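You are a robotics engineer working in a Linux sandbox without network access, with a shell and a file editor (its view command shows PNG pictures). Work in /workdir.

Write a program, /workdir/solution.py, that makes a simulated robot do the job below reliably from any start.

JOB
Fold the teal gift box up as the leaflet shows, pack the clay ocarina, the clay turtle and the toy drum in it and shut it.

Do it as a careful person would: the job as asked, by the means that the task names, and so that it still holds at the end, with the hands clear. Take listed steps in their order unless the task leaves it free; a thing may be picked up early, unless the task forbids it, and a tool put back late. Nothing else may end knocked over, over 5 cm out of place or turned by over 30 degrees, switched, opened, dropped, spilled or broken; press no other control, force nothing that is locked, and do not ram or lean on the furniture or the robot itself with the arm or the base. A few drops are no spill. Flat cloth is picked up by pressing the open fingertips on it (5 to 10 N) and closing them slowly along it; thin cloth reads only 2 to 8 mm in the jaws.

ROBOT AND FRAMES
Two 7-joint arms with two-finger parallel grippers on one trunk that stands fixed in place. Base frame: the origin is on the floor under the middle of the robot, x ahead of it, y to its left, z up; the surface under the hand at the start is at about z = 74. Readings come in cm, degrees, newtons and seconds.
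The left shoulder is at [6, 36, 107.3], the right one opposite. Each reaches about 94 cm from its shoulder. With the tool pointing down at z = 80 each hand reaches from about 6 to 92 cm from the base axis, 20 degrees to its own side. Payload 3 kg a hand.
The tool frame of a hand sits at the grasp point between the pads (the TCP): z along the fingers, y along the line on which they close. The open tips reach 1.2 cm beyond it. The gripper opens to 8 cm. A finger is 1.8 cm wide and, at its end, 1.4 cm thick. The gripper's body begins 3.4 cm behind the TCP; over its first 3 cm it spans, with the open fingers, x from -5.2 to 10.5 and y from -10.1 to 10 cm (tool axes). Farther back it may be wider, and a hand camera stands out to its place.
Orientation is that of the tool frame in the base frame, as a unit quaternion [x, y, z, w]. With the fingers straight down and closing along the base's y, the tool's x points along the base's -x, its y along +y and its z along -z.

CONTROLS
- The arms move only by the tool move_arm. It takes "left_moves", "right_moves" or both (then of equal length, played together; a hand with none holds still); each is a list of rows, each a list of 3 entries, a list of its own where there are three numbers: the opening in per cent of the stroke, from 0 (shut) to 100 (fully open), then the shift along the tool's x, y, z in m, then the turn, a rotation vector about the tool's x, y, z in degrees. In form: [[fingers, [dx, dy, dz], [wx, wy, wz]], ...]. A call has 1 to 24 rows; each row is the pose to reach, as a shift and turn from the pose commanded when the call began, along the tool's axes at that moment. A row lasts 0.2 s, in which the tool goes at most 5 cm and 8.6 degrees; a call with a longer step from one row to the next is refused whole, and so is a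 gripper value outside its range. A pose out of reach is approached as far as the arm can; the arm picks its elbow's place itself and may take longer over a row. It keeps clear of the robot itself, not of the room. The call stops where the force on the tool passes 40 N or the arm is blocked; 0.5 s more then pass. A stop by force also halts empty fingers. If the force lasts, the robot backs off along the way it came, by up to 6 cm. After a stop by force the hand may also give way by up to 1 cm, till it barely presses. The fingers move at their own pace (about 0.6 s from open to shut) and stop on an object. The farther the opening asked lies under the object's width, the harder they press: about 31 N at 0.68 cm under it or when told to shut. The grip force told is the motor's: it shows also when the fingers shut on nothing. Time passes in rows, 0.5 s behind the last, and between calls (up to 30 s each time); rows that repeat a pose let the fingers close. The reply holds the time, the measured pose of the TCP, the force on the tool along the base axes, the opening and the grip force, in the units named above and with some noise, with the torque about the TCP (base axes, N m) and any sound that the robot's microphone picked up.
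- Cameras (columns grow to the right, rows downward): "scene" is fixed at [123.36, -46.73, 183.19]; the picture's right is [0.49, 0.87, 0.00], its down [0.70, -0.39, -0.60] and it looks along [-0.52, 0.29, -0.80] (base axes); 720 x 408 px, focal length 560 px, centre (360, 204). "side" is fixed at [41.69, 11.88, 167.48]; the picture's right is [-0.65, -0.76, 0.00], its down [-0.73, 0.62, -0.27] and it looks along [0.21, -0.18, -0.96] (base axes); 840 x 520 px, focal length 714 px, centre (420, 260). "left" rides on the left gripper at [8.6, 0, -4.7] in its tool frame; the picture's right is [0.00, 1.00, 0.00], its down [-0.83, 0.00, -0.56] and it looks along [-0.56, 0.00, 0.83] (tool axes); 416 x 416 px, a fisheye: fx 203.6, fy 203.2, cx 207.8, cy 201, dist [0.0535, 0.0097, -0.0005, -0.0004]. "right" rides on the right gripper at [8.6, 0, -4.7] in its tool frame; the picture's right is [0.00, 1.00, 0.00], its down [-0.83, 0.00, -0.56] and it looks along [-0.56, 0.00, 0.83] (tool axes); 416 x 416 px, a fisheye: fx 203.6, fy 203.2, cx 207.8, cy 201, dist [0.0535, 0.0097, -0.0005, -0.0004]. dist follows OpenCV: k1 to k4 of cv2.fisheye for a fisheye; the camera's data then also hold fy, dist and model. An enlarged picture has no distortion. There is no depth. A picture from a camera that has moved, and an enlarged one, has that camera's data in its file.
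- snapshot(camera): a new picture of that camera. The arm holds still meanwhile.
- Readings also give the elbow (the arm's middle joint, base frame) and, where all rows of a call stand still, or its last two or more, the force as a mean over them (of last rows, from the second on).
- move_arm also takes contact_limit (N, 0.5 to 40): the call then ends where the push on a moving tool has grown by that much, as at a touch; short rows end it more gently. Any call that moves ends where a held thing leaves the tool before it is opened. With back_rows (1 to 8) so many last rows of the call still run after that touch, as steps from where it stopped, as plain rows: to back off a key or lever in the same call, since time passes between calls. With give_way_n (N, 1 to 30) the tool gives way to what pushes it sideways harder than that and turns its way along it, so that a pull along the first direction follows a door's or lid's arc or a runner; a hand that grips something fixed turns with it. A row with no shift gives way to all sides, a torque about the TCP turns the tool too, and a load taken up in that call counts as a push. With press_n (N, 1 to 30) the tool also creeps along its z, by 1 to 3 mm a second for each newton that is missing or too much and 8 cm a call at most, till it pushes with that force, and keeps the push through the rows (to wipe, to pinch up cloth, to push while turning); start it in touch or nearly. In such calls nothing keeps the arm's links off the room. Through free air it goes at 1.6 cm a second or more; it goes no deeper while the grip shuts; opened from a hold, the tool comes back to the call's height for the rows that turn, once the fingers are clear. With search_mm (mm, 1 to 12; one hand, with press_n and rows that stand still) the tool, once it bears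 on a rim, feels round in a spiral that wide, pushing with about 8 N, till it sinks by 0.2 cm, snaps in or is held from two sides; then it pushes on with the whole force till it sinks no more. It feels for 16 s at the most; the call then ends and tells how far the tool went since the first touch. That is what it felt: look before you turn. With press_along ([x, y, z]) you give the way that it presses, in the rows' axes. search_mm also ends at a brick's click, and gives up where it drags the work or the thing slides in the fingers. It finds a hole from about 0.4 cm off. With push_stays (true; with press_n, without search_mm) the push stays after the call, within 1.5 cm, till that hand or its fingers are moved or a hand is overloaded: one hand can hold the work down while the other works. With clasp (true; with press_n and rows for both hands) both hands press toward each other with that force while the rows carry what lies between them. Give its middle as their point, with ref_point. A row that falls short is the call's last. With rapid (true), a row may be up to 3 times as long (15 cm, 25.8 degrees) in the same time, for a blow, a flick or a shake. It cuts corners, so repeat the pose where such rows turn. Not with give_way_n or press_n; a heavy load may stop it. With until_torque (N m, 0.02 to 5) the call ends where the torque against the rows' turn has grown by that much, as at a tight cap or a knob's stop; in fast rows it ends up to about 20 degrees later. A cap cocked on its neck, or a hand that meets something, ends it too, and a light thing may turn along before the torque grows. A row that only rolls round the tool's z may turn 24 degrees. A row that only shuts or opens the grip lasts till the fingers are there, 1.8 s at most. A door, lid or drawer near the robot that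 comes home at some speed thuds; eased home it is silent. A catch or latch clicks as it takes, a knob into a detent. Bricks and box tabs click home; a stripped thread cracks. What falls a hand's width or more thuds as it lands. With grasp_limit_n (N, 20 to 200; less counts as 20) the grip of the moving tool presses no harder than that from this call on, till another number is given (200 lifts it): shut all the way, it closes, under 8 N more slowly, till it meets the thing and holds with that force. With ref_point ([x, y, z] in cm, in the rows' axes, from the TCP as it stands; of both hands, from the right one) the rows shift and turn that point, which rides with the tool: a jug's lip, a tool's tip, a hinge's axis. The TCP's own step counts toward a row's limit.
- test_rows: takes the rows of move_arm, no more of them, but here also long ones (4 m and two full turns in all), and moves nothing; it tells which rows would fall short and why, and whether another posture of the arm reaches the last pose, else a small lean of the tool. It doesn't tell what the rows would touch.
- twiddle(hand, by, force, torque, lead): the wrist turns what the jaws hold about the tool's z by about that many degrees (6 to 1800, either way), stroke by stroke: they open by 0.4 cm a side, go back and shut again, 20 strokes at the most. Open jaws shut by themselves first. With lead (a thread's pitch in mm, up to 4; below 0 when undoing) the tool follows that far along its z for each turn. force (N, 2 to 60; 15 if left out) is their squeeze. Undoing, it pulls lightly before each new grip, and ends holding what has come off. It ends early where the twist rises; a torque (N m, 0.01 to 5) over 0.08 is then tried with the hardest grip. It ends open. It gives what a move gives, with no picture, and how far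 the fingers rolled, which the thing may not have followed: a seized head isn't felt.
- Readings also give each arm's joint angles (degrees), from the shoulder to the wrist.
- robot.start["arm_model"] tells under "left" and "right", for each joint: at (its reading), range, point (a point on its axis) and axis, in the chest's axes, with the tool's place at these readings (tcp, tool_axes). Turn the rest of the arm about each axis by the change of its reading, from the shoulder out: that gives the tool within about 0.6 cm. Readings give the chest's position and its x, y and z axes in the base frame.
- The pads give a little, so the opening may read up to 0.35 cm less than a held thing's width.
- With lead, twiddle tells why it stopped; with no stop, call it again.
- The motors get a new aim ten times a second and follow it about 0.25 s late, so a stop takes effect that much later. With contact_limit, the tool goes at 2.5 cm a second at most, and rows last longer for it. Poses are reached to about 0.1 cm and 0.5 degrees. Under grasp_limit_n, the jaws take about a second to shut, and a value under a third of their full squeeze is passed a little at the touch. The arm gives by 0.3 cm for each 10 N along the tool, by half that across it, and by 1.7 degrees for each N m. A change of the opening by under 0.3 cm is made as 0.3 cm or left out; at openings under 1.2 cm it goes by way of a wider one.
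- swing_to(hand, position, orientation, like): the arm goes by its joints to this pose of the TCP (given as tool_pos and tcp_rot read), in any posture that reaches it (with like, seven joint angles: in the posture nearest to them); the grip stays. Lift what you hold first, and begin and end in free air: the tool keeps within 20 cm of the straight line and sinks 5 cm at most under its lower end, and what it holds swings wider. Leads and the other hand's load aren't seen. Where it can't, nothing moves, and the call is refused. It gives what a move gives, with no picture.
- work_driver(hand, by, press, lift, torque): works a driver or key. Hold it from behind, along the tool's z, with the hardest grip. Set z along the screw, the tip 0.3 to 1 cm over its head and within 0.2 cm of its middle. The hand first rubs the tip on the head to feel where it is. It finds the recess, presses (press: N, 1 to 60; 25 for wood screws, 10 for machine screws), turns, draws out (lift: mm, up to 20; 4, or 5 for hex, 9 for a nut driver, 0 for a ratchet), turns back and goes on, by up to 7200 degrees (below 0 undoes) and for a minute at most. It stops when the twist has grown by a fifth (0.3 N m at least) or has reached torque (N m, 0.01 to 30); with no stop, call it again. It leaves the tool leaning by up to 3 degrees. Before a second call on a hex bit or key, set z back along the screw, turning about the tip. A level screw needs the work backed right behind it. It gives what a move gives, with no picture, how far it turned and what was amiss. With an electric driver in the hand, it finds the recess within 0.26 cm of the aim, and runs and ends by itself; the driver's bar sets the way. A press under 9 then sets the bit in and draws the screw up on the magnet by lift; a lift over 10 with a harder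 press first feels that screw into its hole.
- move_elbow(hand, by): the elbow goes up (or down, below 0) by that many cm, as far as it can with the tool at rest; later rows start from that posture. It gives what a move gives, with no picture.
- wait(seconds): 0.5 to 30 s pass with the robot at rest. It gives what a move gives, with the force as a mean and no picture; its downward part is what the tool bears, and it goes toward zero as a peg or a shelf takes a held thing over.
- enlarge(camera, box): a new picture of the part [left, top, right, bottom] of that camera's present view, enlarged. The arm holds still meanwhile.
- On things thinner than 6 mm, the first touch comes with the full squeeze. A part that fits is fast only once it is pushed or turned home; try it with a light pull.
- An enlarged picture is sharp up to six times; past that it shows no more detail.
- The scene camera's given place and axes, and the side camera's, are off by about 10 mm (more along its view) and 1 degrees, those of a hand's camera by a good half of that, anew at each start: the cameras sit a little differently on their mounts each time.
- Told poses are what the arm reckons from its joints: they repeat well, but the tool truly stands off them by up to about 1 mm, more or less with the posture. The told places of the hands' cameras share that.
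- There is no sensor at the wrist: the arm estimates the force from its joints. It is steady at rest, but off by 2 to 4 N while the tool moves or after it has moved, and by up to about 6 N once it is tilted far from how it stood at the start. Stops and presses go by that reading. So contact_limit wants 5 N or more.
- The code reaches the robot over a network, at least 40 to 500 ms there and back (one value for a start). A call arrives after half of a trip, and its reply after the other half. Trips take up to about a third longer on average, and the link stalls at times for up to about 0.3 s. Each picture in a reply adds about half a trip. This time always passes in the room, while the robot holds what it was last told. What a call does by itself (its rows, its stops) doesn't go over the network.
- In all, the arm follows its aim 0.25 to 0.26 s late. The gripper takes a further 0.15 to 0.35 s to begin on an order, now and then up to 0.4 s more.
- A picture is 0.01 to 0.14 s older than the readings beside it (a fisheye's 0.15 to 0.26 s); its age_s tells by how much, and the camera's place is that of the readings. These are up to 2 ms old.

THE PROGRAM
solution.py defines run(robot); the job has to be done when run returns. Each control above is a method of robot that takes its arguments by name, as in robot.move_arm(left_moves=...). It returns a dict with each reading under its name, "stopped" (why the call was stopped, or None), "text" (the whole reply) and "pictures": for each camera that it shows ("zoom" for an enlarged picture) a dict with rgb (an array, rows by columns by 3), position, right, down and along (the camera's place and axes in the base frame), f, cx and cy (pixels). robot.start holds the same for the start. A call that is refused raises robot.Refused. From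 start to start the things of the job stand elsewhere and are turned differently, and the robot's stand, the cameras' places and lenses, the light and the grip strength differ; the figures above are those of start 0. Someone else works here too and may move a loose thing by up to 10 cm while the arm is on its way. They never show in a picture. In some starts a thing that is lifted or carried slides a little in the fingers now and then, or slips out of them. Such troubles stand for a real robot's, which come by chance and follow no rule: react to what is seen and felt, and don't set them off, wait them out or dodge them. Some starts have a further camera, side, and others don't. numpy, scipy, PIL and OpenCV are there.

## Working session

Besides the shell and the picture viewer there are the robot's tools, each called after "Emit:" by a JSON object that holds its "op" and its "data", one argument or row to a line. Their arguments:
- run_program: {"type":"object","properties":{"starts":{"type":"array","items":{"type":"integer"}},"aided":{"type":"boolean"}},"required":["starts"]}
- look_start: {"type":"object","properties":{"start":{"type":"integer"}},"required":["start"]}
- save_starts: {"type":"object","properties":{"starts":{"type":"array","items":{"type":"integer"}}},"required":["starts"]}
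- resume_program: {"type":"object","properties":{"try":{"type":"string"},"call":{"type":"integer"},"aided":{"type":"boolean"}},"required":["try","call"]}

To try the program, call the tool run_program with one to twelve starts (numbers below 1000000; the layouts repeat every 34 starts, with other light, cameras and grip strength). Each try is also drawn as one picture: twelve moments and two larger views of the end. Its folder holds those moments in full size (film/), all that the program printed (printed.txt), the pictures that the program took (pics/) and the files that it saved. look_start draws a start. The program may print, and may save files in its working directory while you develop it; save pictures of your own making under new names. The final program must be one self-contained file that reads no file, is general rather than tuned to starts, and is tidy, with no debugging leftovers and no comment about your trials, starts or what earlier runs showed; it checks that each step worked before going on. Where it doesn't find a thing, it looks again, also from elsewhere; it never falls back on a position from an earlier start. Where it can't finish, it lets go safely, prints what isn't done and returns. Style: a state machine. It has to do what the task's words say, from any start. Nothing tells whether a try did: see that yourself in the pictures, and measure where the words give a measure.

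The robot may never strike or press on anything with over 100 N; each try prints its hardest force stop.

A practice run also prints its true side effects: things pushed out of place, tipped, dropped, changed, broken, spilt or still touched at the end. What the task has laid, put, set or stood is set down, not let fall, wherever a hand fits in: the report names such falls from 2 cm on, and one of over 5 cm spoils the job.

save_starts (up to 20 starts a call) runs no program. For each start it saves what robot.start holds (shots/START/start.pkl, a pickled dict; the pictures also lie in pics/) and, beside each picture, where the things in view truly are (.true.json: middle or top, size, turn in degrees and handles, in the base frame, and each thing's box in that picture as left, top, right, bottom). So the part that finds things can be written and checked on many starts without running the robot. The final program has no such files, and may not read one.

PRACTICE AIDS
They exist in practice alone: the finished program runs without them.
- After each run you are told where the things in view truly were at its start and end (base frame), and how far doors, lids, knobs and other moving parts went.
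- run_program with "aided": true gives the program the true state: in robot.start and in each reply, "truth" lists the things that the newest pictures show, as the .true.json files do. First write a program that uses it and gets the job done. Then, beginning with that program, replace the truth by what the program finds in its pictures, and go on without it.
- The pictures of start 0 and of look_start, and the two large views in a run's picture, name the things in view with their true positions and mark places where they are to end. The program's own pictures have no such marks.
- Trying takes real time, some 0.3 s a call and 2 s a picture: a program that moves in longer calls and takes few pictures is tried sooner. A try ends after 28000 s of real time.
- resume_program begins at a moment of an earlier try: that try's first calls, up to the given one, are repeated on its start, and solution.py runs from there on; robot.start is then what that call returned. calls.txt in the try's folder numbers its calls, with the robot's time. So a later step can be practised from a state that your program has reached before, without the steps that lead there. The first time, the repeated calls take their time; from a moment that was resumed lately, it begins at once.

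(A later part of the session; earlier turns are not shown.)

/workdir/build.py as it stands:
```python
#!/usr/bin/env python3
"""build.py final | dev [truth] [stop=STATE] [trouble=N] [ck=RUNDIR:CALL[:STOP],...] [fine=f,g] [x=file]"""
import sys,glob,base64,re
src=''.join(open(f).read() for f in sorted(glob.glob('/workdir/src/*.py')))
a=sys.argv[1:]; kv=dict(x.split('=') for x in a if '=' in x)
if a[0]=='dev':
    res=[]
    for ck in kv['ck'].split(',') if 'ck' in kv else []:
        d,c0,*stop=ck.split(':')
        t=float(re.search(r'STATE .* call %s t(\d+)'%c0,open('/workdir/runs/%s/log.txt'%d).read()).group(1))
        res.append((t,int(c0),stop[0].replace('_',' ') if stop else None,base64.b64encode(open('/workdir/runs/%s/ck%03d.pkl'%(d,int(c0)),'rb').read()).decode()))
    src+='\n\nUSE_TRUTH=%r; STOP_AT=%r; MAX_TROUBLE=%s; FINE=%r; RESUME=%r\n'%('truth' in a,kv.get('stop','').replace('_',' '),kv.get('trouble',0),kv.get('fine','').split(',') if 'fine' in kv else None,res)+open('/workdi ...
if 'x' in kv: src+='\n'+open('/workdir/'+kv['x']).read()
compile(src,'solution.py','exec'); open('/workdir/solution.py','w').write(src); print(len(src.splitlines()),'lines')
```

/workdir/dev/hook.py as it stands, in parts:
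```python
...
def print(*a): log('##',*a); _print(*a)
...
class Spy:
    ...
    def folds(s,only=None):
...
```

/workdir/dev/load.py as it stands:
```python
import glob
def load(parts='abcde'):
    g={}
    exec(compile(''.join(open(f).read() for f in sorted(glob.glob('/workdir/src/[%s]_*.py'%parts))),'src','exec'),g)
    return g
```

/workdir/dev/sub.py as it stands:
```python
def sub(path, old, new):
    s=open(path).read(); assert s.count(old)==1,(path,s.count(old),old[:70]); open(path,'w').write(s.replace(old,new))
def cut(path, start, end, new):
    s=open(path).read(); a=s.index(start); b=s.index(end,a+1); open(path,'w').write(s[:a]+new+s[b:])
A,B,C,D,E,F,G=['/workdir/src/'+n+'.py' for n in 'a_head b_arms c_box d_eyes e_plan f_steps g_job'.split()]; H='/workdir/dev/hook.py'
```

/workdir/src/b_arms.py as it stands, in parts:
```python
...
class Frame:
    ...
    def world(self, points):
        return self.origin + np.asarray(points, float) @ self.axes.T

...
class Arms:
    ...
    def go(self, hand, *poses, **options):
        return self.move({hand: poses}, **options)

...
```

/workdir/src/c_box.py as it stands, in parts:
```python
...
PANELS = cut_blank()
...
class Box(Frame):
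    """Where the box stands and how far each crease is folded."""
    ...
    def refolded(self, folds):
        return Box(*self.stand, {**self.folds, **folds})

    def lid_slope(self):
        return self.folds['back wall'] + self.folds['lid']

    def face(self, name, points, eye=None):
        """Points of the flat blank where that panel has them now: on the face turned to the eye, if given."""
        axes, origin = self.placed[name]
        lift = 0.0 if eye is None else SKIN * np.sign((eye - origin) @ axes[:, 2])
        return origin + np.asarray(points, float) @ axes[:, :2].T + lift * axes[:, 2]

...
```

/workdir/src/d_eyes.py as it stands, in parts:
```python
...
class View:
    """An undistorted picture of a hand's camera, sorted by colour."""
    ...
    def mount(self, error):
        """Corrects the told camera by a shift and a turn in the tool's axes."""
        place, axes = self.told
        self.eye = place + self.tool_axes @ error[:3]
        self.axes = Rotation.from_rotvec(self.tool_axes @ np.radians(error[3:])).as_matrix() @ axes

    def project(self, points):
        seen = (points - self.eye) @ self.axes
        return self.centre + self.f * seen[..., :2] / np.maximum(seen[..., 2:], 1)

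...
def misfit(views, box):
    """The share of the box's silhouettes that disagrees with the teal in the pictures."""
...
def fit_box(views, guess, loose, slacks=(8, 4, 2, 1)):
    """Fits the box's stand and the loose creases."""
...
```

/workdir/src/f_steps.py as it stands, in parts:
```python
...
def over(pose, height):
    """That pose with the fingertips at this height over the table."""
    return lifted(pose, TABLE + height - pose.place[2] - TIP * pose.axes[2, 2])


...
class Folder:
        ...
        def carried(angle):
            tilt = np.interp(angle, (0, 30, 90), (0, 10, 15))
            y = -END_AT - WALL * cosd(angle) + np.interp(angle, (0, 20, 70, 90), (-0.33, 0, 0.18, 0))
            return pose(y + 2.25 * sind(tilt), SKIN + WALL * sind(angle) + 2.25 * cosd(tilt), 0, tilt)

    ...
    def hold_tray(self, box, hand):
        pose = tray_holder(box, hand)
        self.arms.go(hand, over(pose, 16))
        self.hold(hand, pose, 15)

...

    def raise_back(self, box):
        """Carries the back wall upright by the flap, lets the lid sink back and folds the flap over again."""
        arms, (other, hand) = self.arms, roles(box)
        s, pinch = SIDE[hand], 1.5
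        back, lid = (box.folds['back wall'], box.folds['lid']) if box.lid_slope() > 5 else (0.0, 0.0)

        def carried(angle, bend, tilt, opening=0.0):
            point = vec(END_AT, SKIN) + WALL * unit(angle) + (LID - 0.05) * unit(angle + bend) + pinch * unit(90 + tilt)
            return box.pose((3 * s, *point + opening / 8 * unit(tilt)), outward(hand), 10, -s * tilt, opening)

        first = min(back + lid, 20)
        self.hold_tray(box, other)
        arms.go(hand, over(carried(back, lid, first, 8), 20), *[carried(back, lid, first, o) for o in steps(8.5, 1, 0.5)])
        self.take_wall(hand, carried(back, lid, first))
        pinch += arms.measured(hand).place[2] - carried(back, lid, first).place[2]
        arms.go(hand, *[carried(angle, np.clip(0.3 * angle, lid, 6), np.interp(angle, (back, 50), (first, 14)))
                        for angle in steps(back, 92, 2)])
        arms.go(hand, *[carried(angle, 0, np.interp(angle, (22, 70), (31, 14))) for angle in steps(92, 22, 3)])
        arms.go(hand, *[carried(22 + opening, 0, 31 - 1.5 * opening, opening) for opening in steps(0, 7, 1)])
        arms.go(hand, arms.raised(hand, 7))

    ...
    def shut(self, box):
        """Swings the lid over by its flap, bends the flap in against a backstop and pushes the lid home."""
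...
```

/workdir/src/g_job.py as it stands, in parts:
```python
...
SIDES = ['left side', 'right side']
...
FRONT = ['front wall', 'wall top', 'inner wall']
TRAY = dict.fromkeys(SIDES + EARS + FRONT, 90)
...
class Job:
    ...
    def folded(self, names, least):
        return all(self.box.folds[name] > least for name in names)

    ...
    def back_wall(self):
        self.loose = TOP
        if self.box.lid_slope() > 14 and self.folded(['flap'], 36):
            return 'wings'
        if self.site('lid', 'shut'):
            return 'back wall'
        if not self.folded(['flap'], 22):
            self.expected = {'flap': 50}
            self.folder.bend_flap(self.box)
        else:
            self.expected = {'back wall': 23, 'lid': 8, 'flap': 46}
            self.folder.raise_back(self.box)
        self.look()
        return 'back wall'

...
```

```bash
cd /workdir && for r in runs/06[0-5]_*; do echo "== $r"; grep -E "^LOOK.*bw=" $r/log.txt | cut -c1-140 | awk 'NR<=5' | grep -v " l=-\?[01]/-\?0 " | head -2; done
```

```text
== runs/060_start34
LOOK 235 (38.5 -6.3 268.3) mis 0.036 cpu 0.3 err 0.01 -0.01 0.3 bw=3/-0 l=33/34 f=43/40 lw=1/0 rw=-1/0
== runs/060_start41
LOOK 293 (61.2 -2.8 88.5) mis 0.030 cpu 0.2 err 0.07 0.09 -0.5 bw=22/23 l=10/10 f=45/45 lw=1/0 rw=0/0
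LOOK 319 (61.0 -2.8 88.7) mis 0.028 cpu 0.3 err 0.07 0.05 -0.3 bw=21/22 l=7/6 f=44/45 lw=91/88 rw=-0/0
== runs/060_start45
== runs/060_start58
LOOK 282 (42.9 -4.0 -92.2) mis 0.033 cpu 0.2 err -0.12 0.09 -0.2 bw=17/17 l=18/19 f=49/48 lw=1/0 rw=1/0
LOOK 313 (43.0 -3.7 -93.7) mis 0.030 cpu 0.3 err -0.17 0.03 0.3 bw=17/17 l=11/11 f=48/47 lw=88/88 rw=1/0
== runs/061_start34
LOOK 235 (38.3 -6.4 269.4) mis 0.037 cpu 0.3 err -0.01 -0.01 0.4 bw=7/7 l=19/19 f=49/48 lw=1/0 rw=-0/0
LOOK 251 (38.3 -6.3 269.5) mis 0.035 cpu 0.3 err 0.00 -0.02 0.5 bw=8/8 l=20/21 f=43/42 lw=1/0 rw=-1/0
== runs/062_start58
LOOK 413 (42.1 -4.0 -92.7) mis 0.045 cpu 0.3 err -0.15 0.06 0.3 bw=86/86 l=94/94 f=90/86 lw=89/88 rw=92/88
== runs/063_start58
== runs/064_start34
LOOK 235 (38.3 -6.6 268.9) mis 0.035 cpu 0.3 err -0.03 -0.00 -0.1 bw=8/8 l=17/19 f=51/50 lw=1/0 rw=-1/0
LOOK 253 (38.7 -6.5 268.1) mis 0.033 cpu 0.3 err -0.04 -0.04 0.1 bw=7/7 l=15/15 f=50/50 lw=2/0 rw=-0/0
== runs/065_start38
LOOK 239 (61.4 -12.1 88.9) mis 0.032 cpu 0.2 err -0.09 0.04 -0.1 bw=25/27 l=2/-0 f=48/48 lw=0/0 rw=0/0
== runs/065_start40
LOOK 289 (42.5 -4.2 270.0) mis 0.038 cpu 0.3 err -0.07 -0.12 0.0 bw=26/26 l=-0/-1 f=50/49 lw=91/89 rw=91/88
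== runs/065_start50
LOOK 216 (63.1 -21.8 88.9) mis 0.032 cpu 0.3 err 0.02 0.15 -0.1 bw=25/26 l=2/-0 f=49/48 lw=1/0 rw=2/1
== runs/065_start57
LOOK 227 (66.2 -12.1 89.4) mis 0.035 cpu 0.2 err -0.12 0.05 0.4 bw=26/27 l=2/-0 f=50/48 lw=1/0 rw=2/0
== runs/065_start61
LOOK 221 (41.6 -15.9 -90.1) mis 0.038 cpu 0.2 err -0.13 0.05 -0.1 bw=23/25 l=7/5 f=49/48 lw=3/0 rw=1/0
LOOK 250 (41.6 -15.8 -90.2) mis 0.042 cpu 0.3 err -0.07 0.03 -0.2 bw=24/24 l=2/2 f=49/48 lw=87/89 rw=-1/0
== runs/065_start63
LOOK 252 (61.3 -2.5 88.6) mis 0.031 cpu 0.2 err -0.14 0.05 0.6 bw=25/26 l=2/-0 f=48/48 lw=89/89 rw=-0/0
== runs/065_start67
== runs/065_start68
LOOK 268 (44.2 -8.6 269.4) mis 0.032 cpu 0.2 err -0.18 0.11 0.4 bw=0/-0 l=35/36 f=44/41 lw=1/0 rw=-1/0
LOOK 297 (43.5 -8.1 265.0) mis 0.034 cpu 0.3 err -0.21 0.14 0.0 bw=0/-0 l=25/26 f=43/41 lw=87/88 rw=0/0
```

```bash
cd /workdir/dev && cat > v12.py <<'EOF'
import pickle,glob,sys
from load import load
globals().update(load('abcdefg'))
for f in sorted(glob.glob('/workdir/runs/0[56]*/look*.pkl')):
    d=pickle.load(open(f,'rb')); t=d['true_folds']
    if 'front wall' not in d['loose'] or t.get('front wall',0)<80: continue
    V=[]
    for r in d['views']:
        v=View(r['hand'],r['picture'],r['axes']); v.mount(r['mount']); V.append(v)
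    g=Box(*d['stand'],d['folds']).refolded(TRAY); loose=SIDES+FRONT+['left back ear','right back ear']
    b=fit_box(V,g,loose)
    print(f[14:],' '.join('%.0f/%.0f'%(b.folds[k],t.get(k,-1)) for k in loose),'%.3f'%misfit(V,b))
EOF
python3 v12.py
```

```text
050_start60/look186.pkl 93/91 91/92 90/89 92/90 90/89 96/84 106/85 0.031
059_start60/look198.pkl 95/92 90/90 91/90 85/73 92/106 109/83 97/85 0.028
059_start60/look212.pkl 94/91 89/89 89/90 92/83 89/96 98/83 104/85 0.026
060_start34/look180.pkl 94/92 90/89 91/90 87/82 90/97 98/77 111/86 0.038
060_start41/look223.pkl 94/92 92/92 91/90 84/70 92/108 97/84 99/84 0.031
060_start41/look237.pkl 93/92 91/91 90/90 83/85 91/94 107/84 98/83 0.027
060_start45/look196.pkl 94/92 94/91 90/90 84/70 92/108 111/86 109/90 0.037
060_start45/look210.pkl 94/92 93/91 89/90 88/87 91/92 109/86 94/90 0.035
060_start58/look212.pkl 94/92 90/88 91/90 79/73 90/106 98/86 96/89 0.027
060_start58/look226.pkl 93/91 89/89 90/90 96/86 90/93 98/86 97/88 0.028
065_start38/look187.pkl 94/92 91/90 90/90 84/83 92/96 96/87 96/89 0.033
065_start40/look174.pkl 95/92 89/89 90/90 89/82 91/97 96/83 97/85 0.032
065_start50/look164.pkl 94/92 94/92 91/90 87/82 91/98 107/84 92/86 0.034
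065_start57/look161.pkl 94/92 93/91 91/90 88/70 89/108 98/81 108/87 0.035
065_start57/look174.pkl 93/91 93/91 90/90 92/84 90/95 99/81 98/86 0.036
065_start61/look168.pkl 92/92 94/92 90/90 104/85 89/94 97/83 97/87 0.035
065_start63/look160.pkl 93/92 94/92 90/90 82/70 91/105 97/81 96/82 0.031
065_start63/look173.pkl 92/91 93/91 89/90 95/86 90/93 99/81 97/82 0.033
065_start67/look156.pkl 95/92 92/92 90/90 89/70 90/108 96/82 101/86 0.035
065_start67/look169.pkl 95/91 92/91 89/90 100/85 90/94 108/82 103/86 0.034
065_start68/look203.pkl 93/88 92/92 91/90 80/72 90/106 94/66 111/87 0.028
065_start68/look216.pkl 94/89 91/91 89/90 100/84 88/95 90/66 109/86 0.030
```

```bash
cd /workdir/dev && cat > v13.py <<'EOF'
import pickle,glob,sys
from load import load
globals().update(load('abcdefg'))
rows=[]
for f in sys.argv[1:]:
    d=pickle.load(open('/workdir/runs/'+f,'rb')); t=d['true_folds']
    V=[]
    for r in d['views']:
        v=View(r['hand'],r['picture'],r['axes']); v.mount(r['mount']); V.append(v)
    b=fit_box(V,Box(*d['stand'],t),[])
    ims=[]
    for v,r in zip(V,d['views']):
        im=cv2.resize(r['picture']['rgb'],None,fx=4,fy=4,interpolation=cv2.INTER_CUBIC); raw=im.copy()
        for n in ('left back ear','right back ear','left side','right side','back wall'):
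            p=(v.project(b.face(n,PANELS[n].outline,v.eye))+0.5)*4-0.5
            cv2.polylines(im,[np.round(p).astype(np.int32)],True,(255,0,0),1)
        c=(v.project(b.world((0,6,2)))*4).astype(int)
        ims+=[x[max(0,c[1]-220):c[1]+220,max(0,c[0]-200):c[0]+200] for x in (raw,im)]
    rows.append(np.hstack([cv2.resize(i,(400,440)) for i in ims]))
    print(V[0].rgb.shape)
cv2.imwrite('/workdir/v/o.png',np.vstack(rows)[:,:,::-1])
EOF
python3 v13.py 065_start68/look216.pkl 065_start67/look169.pkl
```

```text
(416, 416, 3)
(416, 416, 3)
```

View /workdir/v/o.png

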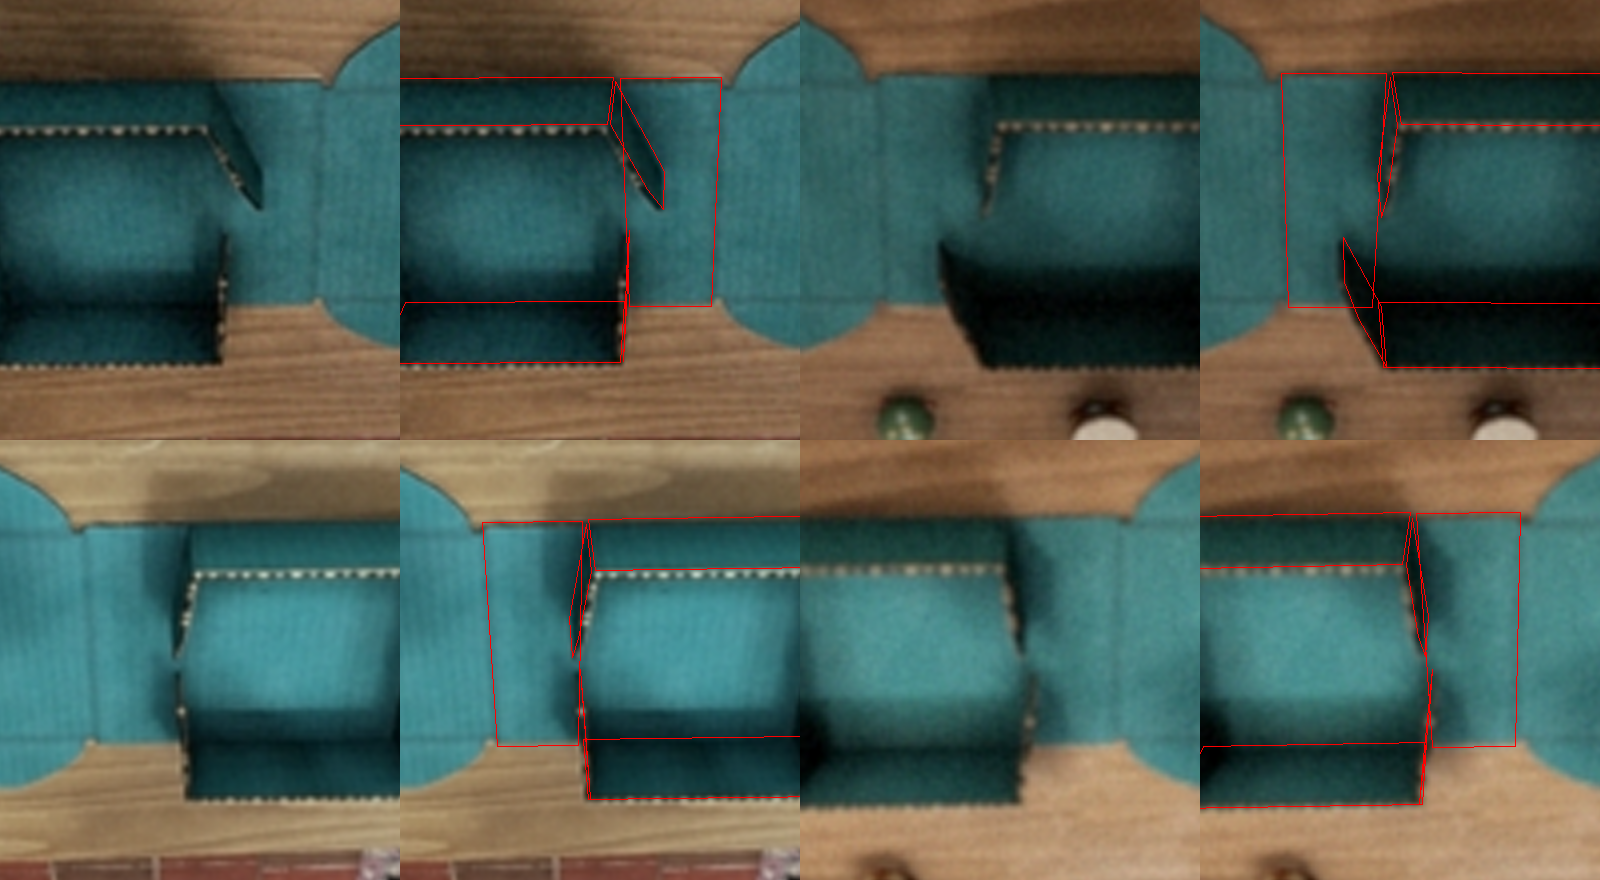

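```bash
cd /workdir/dev && cat > v12.py <<'EOF'
import pickle,glob,sys
from load import load
globals().update(load('abcdefg'))
BE=['left back ear','right back ear']
for f in sorted(glob.glob('/workdir/runs/0[56]*/look*.pkl')):
    d=pickle.load(open(f,'rb')); t=d['true_folds']
    if 'front wall' not in d['loose'] or t.get('front wall',0)<80: continue
    V=[]
    for r in d['views']:
        v=View(r['hand'],r['picture'],r['axes']); v.mount(r['mount']); V.append(v)
    g=Box(*d['stand'],d['folds']).refolded(TRAY); o=''
    for a0 in (70,78,84):
        b=fit_box(V,g.refolded(dict.fromkeys(BE,a0)),SIDES+FRONT+BE)
        o+=' | '+' '.join('%3.0f'%(b.folds[k]) for k in BE)
    b=fit_box(V,g,SIDES+FRONT)
    o+=' | scan '+' '.join('%3d'%min(range(56,97,2),key=lambda a:misfit(V,b.refolded({k:a}))) for k in BE)
    print(f[14:],' '.join('%.0f'%t[k] for k in BE),o)
EOF
python3 v12.py
```

```text
050_start60/look186.pkl 84 85  |  95  94 |  82  83 |  91 101 | scan  78  80
059_start60/look198.pkl 83 85  |  80  81 | 102  82 | 104  89 | scan  80  80
059_start60/look212.pkl 83 85  |  82  84 |  84  85 |  95  85 | scan  78  82
060_start34/look180.pkl 77 86  |  94  98 |  98  99 |  90 104 | scan  78  80
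060_start41/look223.pkl 84 84  |  81  82 |  86  82 | 100  98 | scan  76  82
060_start41/look237.pkl 84 83  |  84  84 |  84  85 |  90  85 | scan  82  82
060_start45/look196.pkl 86 90  | 101 106 |  92 107 |  83  79 | scan  78  80
060_start45/look210.pkl 86 90  | 108 107 | 105  81 | 105 115 | scan  78  84
060_start58/look212.pkl 86 89  |  80  79 | 103  81 |  90  89 | scan  76  78
060_start58/look226.pkl 86 88  |  82  83 |  99  98 | 102  99 | scan  82  82
065_start38/look187.pkl 87 89  |  79  80 |  98  80 |  89  88 | scan  78  80
065_start40/look174.pkl 83 85  |  98  81 |  77  79 |  78 105 | scan  78  78
065_start50/look164.pkl 84 86  |  81  80 |  81  86 | 107  79 | scan  80  78
065_start57/look161.pkl 81 87  |  79  80 |  79  87 |  90 104 | scan  78  80
065_start57/look174.pkl 81 86  |  80  82 |  94  83 | 107  83 | scan  80  82
065_start61/look168.pkl 83 87  |  81 107 |  79  75 |  90  79 | scan  80  78
065_start63/look160.pkl 81 82  |  78  80 | 100  79 | 104  88 | scan  78  78
065_start63/look173.pkl 81 82  |  82  83 |  82  85 |  91 100 | scan  82  82
065_start67/look156.pkl 82 86  |  80  81 |  94  94 |  88  99 | scan  76  80
065_start67/look169.pkl 82 86  |  83  82 |  90  85 | 104  99 | scan  76  84
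065_start68/look203.pkl 66 87  |  70  82 |  71  80 |  91 102 | scan  72  82
065_start68/look216.pkl 66 86  |  69  85 |  71  85 |  69 105 | scan  76  82
```

```bash
cd /workdir
PYTHONPATH=dev python3 - <<'EOF'
from sub import *
sub(F,'''    def raise_back(self, box):
''','''    def push_ears(self, box, hand):
        """Pushes both back ears in once more: one that stands out a little would wedge the back wall."""
        def pose(y, z=2.8):
            return box.pose((0, y, z), 90, 25, 0, 6)

        self.arms.go(hand, pose(12, 16), pose(12))
        self.arms.go(hand, pose(5.4), step=0.8)
        self.arms.go(hand, pose(9), pose(12, 12), step=2)

    def raise_back(self, box):
''')
sub(F,'''        self.hold_tray(box, other)
        arms.go(hand, over(carried(back, lid, first, 8), 20)''','''        self.hold_tray(box, other)
        if back < 10:
            self.push_ears(box, hand)
        arms.go(hand, over(carried(back, lid, first, 8), 20)''')
sub(G,"if self.box.lid_slope() > 14 and self.folded(['flap'], 36):","if self.folded(['back wall'], 12) and self.folded(['flap'], 36):")
EOF
grep -n "STATE back" runs/060_start34/log.txt; ./build.py dev trouble=2 ck=065_start68:251:wings
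```

```text
204:STATE back wall call 180 t374
216:STATE back wall call 190 t396
246:STATE back wall call 218 t445
265:STATE back wall call 235 t488
1667 lines
```

Emit:
{"op": "resume_program", "data": {
  "try": "065_start68",
  "call": 251,
  "aided": true
}}

```text
start 68: the program ran to its end; ended at 591 s after 19 calls; force stops 0; side effects: none; picture: runs/066_start68/film.png
truly, at the start (base frame, cm): teal gift box middle [58.2, -15.0, 74.1], turned -91.0 degrees; clay ocarina middle [72.7, 8.8, 75.1], turned -10.0 degrees; teal gift box inside top [58.4, -15.0, 74.3], turned -91.0 degrees; clay turtle middle [60.0, 6.8, 75.1], turned 84.0 degrees; toy drum middle [53.0, 8.3, 75.1], turned 108.0 degrees; leaflet middle [56.7, 23.9, 87.3], turned 1.0 degrees; teal gift box right back ear middle [67.7, -25.4, 74.1], turned to 0.0 degrees (shut 90.0, open 0.0); teal gift box right side middle [58.0, -25.2, 74.1], turned to -0.0 degrees (shut 90.0, open 0.0); teal gift box back wall middle [68.0, -15.3, 74.1], turned to -0.0 degrees (shut 90.0, open 0.0); teal gift box right lid wing middle [77.3, -24.6, 74.1], turned to 0.0 degrees (shut 90.0, open 0.0); teal gift box right front ear middle [48.3, -25.0, 74.1], turned to -0.0 degrees (shut 90.0, open 0.0); teal gift box lid middle [77.2, -15.5, 74.1], turned to 0.0 degrees (shut 90.0, open 0.0); teal gift box front wall middle [48.5, -14.8, 74.1], turned to -0.0 degrees (shut 90.0, open 0.0); teal gift box wall top middle [45.6, -14.7, 74.1], turned to -0.0 degrees (shut 90.0, open 0.0); teal gift box left back ear middle [68.2, -5.1, 74.1], turned to 0.0 degrees (shut 90.0, open 0.0); teal gift box left side middle [58.5, -4.8, 74.1], turned to -0.0 degrees (shut 90.0, open 0.0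)
truly, at the end (base frame, cm): teal gift box middle [44.2, -8.8, 74.1], turned -90.0 degrees; clay ocarina middle [72.7, 8.8, 75.1], turned -10.0 degrees; teal gift box inside top [44.4, -8.8, 74.3], turned -90.0 degrees; clay turtle middle [60.0, 6.8, 75.1], turned 84.0 degrees; toy drum middle [46.6, 6.4, 75.1], turned 109.0 degrees; teal gift box right lid wing middle [62.1, -18.0, 79.7], turned to 0.1 degrees (shut 90.0, open 0.0); teal gift box left lid wing middle [62.2, 0.2, 79.7], turned to 0.2 degrees (shut 90.0, open 0.0); leaflet middle [56.7, 23.9, 87.3], turned 1.0 degrees; teal gift box lid flap middle [68.3, -9.0, 84.6], turned to 48.0 degrees (shut 90.0, open 0.0); teal gift box right back ear middle [51.2, -13.6, 76.7], turned to 86.5 degrees (shut 90.0, open 0.0); teal gift box left back ear middle [51.4, -4.0, 76.7], turned to 84.1 degrees (shut 90.0, open 0.0); teal gift box right side middle [44.2, -16.4, 76.7], turned to 90.4 degrees (shut 90.0, open 0.0); teal gift box left side middle [44.3, -1.1, 76.7], turned to 89.6 degrees (shut 90.0, open 0.0); teal gift box lid middle [61.9, -8.9, 79.5], turned to -0.2 degrees (shut 90.0, open 0.0); teal gift box back wall middle [53.7, -8.9, 75.3], turned to 27.4 degrees (shut 90.0, open 0.0); teal gift box wall top middle [37.4, -8.7, 79.3], turned to 83.8 degrees (shut 90.0, open 0.0)
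truly, parts that move: teal gift box right back ear turns from 90 (shut) to 0 (open) degrees: 0 at the start, -42.5 to 165.1 on the way, 86.5 at the end; teal gift box right side turns from 90 (shut) to 0 (open) degrees: -0 at the start, -0 to 151.2 on the way, 90.4 at the end; teal gift box back wall turns from 90 (shut) to 0 (open) degrees: -0 at the start, -0.1 to 90.5 on the way, 27.4 at the end; teal gift box right lid wing turns from 90 (shut) to 0 (open) degrees: 0 at the start, 0 to 0.1 on the way, 0.1 at the end; teal gift box right front ear turns from 90 (shut) to 0 (open) degrees: -0 at the start, -42.6 to 160.8 on the way, 89.6 at the end; teal gift box lid turns from 90 (shut) to 0 (open) degrees: 0 at the start, -0.2 to 11.2 on the way, -0.2 at the end; teal gift box front wall turns from 90 (shut) to 0 (open) degrees: -0 at the start, -0 to 90.5 on the way, 89.5 at the end; teal gift box wall top turns from 90 (shut) to 0 (open) degrees: -0 at the start, -0 to 97.8 on the way, 83.8 at the end
The box is folded, packed and shut.
```

```bash
cd /workdir && cut -c1-170 runs/066_start68/log.txt | grep -v -E "views_from|rise/|swing|resync|^FULL|TOYS"; grep -n "push_ears" src/*.py; echo; cut -c1-190 runs/065_start61/log.txt | grep -v -E "views_from|rise/|swing|resync|^FULL|TOYS" | sed -n '/STATE shut/,$p' | head -90
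```

```text
STATE back wall call 251 t537
  252 t540 hold_tray/send  L(12.34 -3.44 16.04|-1 1 1|8.0) box -0.3 0.1 t0 iw=95 fw=90
  253 t542 hold/send  L(12.27 -3.43 6.16|0 0 2|8.0) box -0.3 0.1 t0 
  254 t544 touch/send*  L(12.25 -3.37 5.45|0 0 2|8.0) box -0.3 0.1 t0 
  255 t545 press/send  L(12.22 -3.40 5.24|3 1 15|7.9) box -0.3 0.1 t0 
  256 t550 push_ears/send  R(0.02 11.96 2.78|2 -2 1|6.0) box -0.3 0.1 t0 
  257 t553 push_ears/send  R(0.02 5.34 2.83|1 -0 -0|6.0) box -0.3 0.1 t0 lbe=132 rbe=127
  258 t555 push_ears/send  R(-0.02 12.02 12.07|1 -2 -1|6.0) box -0.3 0.1 t0 lbe=84 rbe=87
  259 t560 raise_back/send  R(-2.95 26.45 1.62|-1 -1 1|7.8) box -0.3 0.1 t0 f=48
  260 t565 raise_back/send  R(-2.99 25.63 1.64|-0 2 1|1.0) box -0.3 0.1 t0 f=84
  261 t566 grip/send  R(-3.09 25.62 1.71|-1 4 -0|0.3) box -0.3 0.0 t0 f=89
  262 t571 raise_back/send  R(-2.97 17.94 16.17|0 -0 -3|0.3) box -0.3 0.0 t0 lbe=86 l=11 f=47
  263 t577 raise_back/send  R(-2.98 4.73 19.94|1 2 -3|0.3) box -0.4 0.0 t1 lbe=90 bw=90 l=7 f=6
  264 t582 raise_back/send  R(-3.04 23.50 8.62|-3 3 3|0.3) box -0.4 0.0 t0 lbe=84 bw=22 l=2 f=97
  265 t584 raise_back/send  R(-2.98 23.41 10.82|-1 -1 -1|7.0) box -0.4 0.0 t0 bw=27 f=48
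  266 t585 raise_back/send  R(-2.99 23.47 17.81|-1 -0 -1|7.0) box -0.4 0.0 t0 
LOOK 270 (44.1 -8.6 269.8) mis 0.033 cpu 0.4 err -0.17 0.12 -0.2 bw=26/27 l=0/-0 f=49/48 lw=3/0 rw=1/0
STATE back wall call 270 t590
## The box is folded, packed and shut.
END t590 lbe=84 rbe=86 rs=90 ls=90 rw=0 lw=0 bw=27 wt=84 lfe=90 rfe=90 iw=95 fw=90 l=-0 f=48
src/f_steps.py:337:    def push_ears(self, box, hand):
src/f_steps.py:359:            self.push_ears(box, hand)

STATE shut call 350 t843
  351 t847 stand_aside/send  L(51.98 4.49 34.83|-1 1 1|7.8) 
  352 t852 slide/send  R(-7.61 0.11 2.98|-1 1 -3|3.5) 
  353 t855 grip/send  R(-7.62 0.10 2.99|-1 1 -3|0.3) 
  354 t857 slide/send  R(-2.75 1.28 2.99|-0 0 -1|0.3) box 4.9 1.0 t0 
  355 t859 slide/send  R(-2.74 1.28 3.00|0 1 -0|3.0) box 4.9 1.0 t0 
LOOK 359 (43.1 -10.8 -90.1) mis 0.050 cpu 0.1 err -0.09 0.04 -0.1 bw=24/24 l=3/4 f=49/48 lw=89/89 rw=94/88
STATE shut call 359 t864
  360 t869 hold_tray/send  L(12.25 -3.42 16.05|-1 3 1|7.8) 
  361 t871 hold/send  L(12.15 -3.44 6.20|1 1 1|7.8) 
  362 t873 touch/send*  L(12.22 -3.43 5.51|0 2 2|7.8) 
  363 t875 press/send  L(12.11 -3.42 5.27|3 2 12|8.0) box -0.3 0.0 t0 
  364 t878 shut/send  R(-2.84 26.85 10.96|-1 1 -1|2.0) box -0.3 0.0 t0 
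  365 t883 through/send  R(-3.00 11.31 19.19|-2 2 0|3.2) box -0.3 0.0 t0 bw=72 l=12 f=60
  366 t887 through/send  R(-3.03 0.64 16.86|-2 1 -2|3.5) box -0.3 0.0 t0 l=29 f=57
  367 t889 shut/send  L(18.70 -6.00 8.31|-1 2 1|8.0) box -0.3 0.0 t0 rbe=90 bw=90 f=61
  368 t892 through/send  R(-3.05 -3.75 13.09|-2 1 -1|3.5) box -0.3 0.2 t0 l=51 f=63
  369 t898 shut/send  L(22.00 13.95 11.99|-1 1 -1|8.0) box -0.3 0.4 t0 f=60
  370 t900 shut/send  L(-0.04 9.93 4.12|1 1 -0|8.0) box -0.4 0.5 t0 
  371 t902 shut/send  L(-0.04 8.02 4.10|0 2 -1|8.0) box -0.4 0.0 t0 l=49 f=73
  372 t906 through/send  R(-3.02 -4.19 8.84|-2 -2 0|3.1) box -0.4 -0.2 t0 bw=88 l=70 f=103
  373 t908 through/send  R(-2.98 -4.36 7.73|-2 -3 -1|3.1) box -0.4 -0.2 t0 l=76 f=106 q [10.8, 66.4, 43.9, 72.9, -18.4, 77.7, -130.0] [-86.9, -24.7, 129.9, 169.6, -2.1, -32.7, -40.0] right h
  374 t910 through/send  R(-2.96 -4.50 7.53|-2 -1 0|3.4) box -0.4 -0.2 t0 f=101 q [10.8, 66.4, 43.9, 72.9, -18.5, 77.7, -130.0] [-89.0, -24.3, 132.6, 169.6, -0.2, -32.9, -41.7] right hand ou
  375 t912 shut/send  L(20.02 13.89 14.00|-1 1 0|8.0) box -0.4 0.1 t0 l=79 f=93
  376 t914 through/send  R(-3.04 -4.93 7.41|-1 2 -2|4.6) box -0.4 0.0 t0 l=82 q [-19.4, 33.8, 49.5, 112.6, -24.7, 56.1, -137.4] [-137.7, -8.0, 164.3, 163.7, -34.1, -6.5, -29.2] right hand ou
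## Trouble with shut: the right hand fell short of its pose
  377 t916 free/send  L(20.04 13.92 16.99|-1 1 -1|8.0) box -0.4 0.0 t0 
  378 t917 free/send  R(-3.12 -4.99 7.78|-1 1 -4|4.6) box -0.4 0.0 t0  q [-21.2, 30.9, 51.8, 112.1, -22.1, 59.0, -138.8] [-138.4, -6.9, 164.8, 164.0, -34.4, -5.9, -29.2] right hand out of re
## While letting go: the right hand fell short of its pose
LOOK 384 (43.1 -11.0 -89.7) mis 0.059 cpu 0.2 err -0.15 0.01 0.3 bw=87/88 l=82/82 f=91/93 lw=99/89 rw=95/88
STATE shut call 384 t931
  385 t934 shut/send  R(-2.98 -3.66 25.18|-1 1 -2|4.5) 
  386 t939 shut/send  R(-2.88 -3.66 13.19|-2 -1 -1|3.5) 
  387 t945 shut/send  L(-0.03 11.50 5.23|0 -0 -1|8.0) 
  388 t946 shut/send  L(-0.04 10.08 4.10|0 2 0|8.0) 
  389 t948 shut/send  L(-0.08 8.07 4.02|0 -1 -1|8.0) box -0.2 -0.3 t0 
  390 t952 through/send  R(-2.99 -3.90 8.88|-1 1 0|3.2) box -0.2 -0.3 t0 
  391 t954 through/send  R(-2.87 -4.14 7.85|-2 0 -2|3.2) l=88 q [19.6, 61.1, 29.9, 72.3, -4.6, 76.6, -136.3] [-91.4, -22.8, 133.5, 169.5, -0.5, -32.7, -43.1] right hand out of reach, approac
## Trouble with shut: the right hand fell short of its pose
  392 t956 free/send  L(-0.07 8.05 7.04|-0 0 -1|8.0) 
  393 t957 free/send  R(-2.92 -4.15 10.88|-2 1 -2|3.2) 
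LOOK 400 (42.8 -11.1 -89.6) mis 0.055 cpu 0.2 err -0.07 0.06 -0.6 bw=87/87 l=88/88 f=91/91 lw=107/89 rw=95/88
STATE shut call 400 t972
  401 t976 shut/send  R(-2.94 -3.68 25.14|-3 1 -2|3.9) 
  402 t980 shut/send  R(-3.03 -3.61 13.12|-1 1 -0|3.6) 
  403 t986 shut/send  L(0.07 11.34 5.07|0 -1 -1|8.0) 
  404 t987 shut/send  L(0.05 9.96 3.90|1 -0 -0|8.0) 
  405 t989 shut/send  L(0.13 7.96 3.93|2 0 -1|8.0) box -0.2 -0.3 t0 
  406 t993 through/send  R(-3.03 -3.86 8.93|-2 1 0|3.0) box -0.2 -0.3 t0 
  407 t995 through/send  R(-2.96 -4.11 7.86|-2 0 -1|3.0)  q [24.6, 58.7, 22.5, 73.0, 1.8, 76.3, -139.3] [-90.0, -22.8, 132.3, 169.9, -0.5, -32.5, -43.3] right hand out of reach, approached a
## Trouble with shut: the right hand fell short of its pose
  408 t996 free/send  L(0.05 7.97 6.90|-2 -0 -1|8.0) box -0.2 -0.3 t0 
  409 t998 free/send  R(-3.00 -4.14 10.84|-2 2 -2|3.0) box -0.2 -0.3 t0 
LOOK 415 (42.5 -11.2 -89.9) mis 0.064 cpu 1.6 err -0.10 0.04 0.1 bw=87/87 l=88/88 f=90/91 lw=130/89 rw=114/88
STATE shut call 415 t1012
  416 t1017 shut/send  R(-3.04 -3.70 25.26|-4 1 -1|4.5) 
  417 t1022 shut/send  R(-2.97 -3.72 13.31|-2 1 -1|3.5) 
  418 t1027 shut/send  L(0.05 11.35 5.07|2 0 -2|8.0) 
  419 t1029 shut/send  L(0.03 9.96 3.97|1 -0 -0|8.0) 
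  420 t1030 shut/send  L(0.07 8.01 3.96|0 1 -1|8.0) box -0.1 -0.3 t0 
  421 t1035 through/send  R(-2.97 -3.94 9.00|-1 1 -0|3.2) box -0.1 -0.4 t0 
  422 t1036 through/send  R(-2.96 -4.24 7.96|-3 2 -3|3.2) box -0.1 -0.4 t0  q [23.2, 58.8, 24.8, 74.0, -0.1, 75.7, -138.3] [-88.7, -22.5, 131.6, 170.7, -0.4, -32.8, -42.5] right hand out of 
## Trouble with shut: the right hand fell short of its pose
  423 t1038 free/send  L(0.07 7.93 6.91|-1 -1 -2|8.0) box -0.1 -0.4 t0 
  424 t1039 free/send  R(-2.95 -4.23 10.88|-2 1 -3|3.2) box -0.1 -0.4 t0 
  427 t1048 free/send  L(2.26 7.94 19.09|-0 -0 0|8.0) box -0.1 -0.4 t0 
  428 t1050 free/send  R(-11.43 2.48 35.70|-1 1 -1|3.2) box -0.1 -0.4 t0 
LOOK 432 (42.1 -11.2 -90.2) mis 0.059 cpu 0.3 err -0.10 0.02 -0.2 bw=87/87 l=88/88 f=90/91 lw=147/89 rw=128/88
STOPPED
END t1056 rs=90 rbe=89 rfe=90 bw=87 rw=88 fw=90 wt=85 l=88 iw=94 ls=91 lbe=90 lfe=90 lw=89 f=91
```

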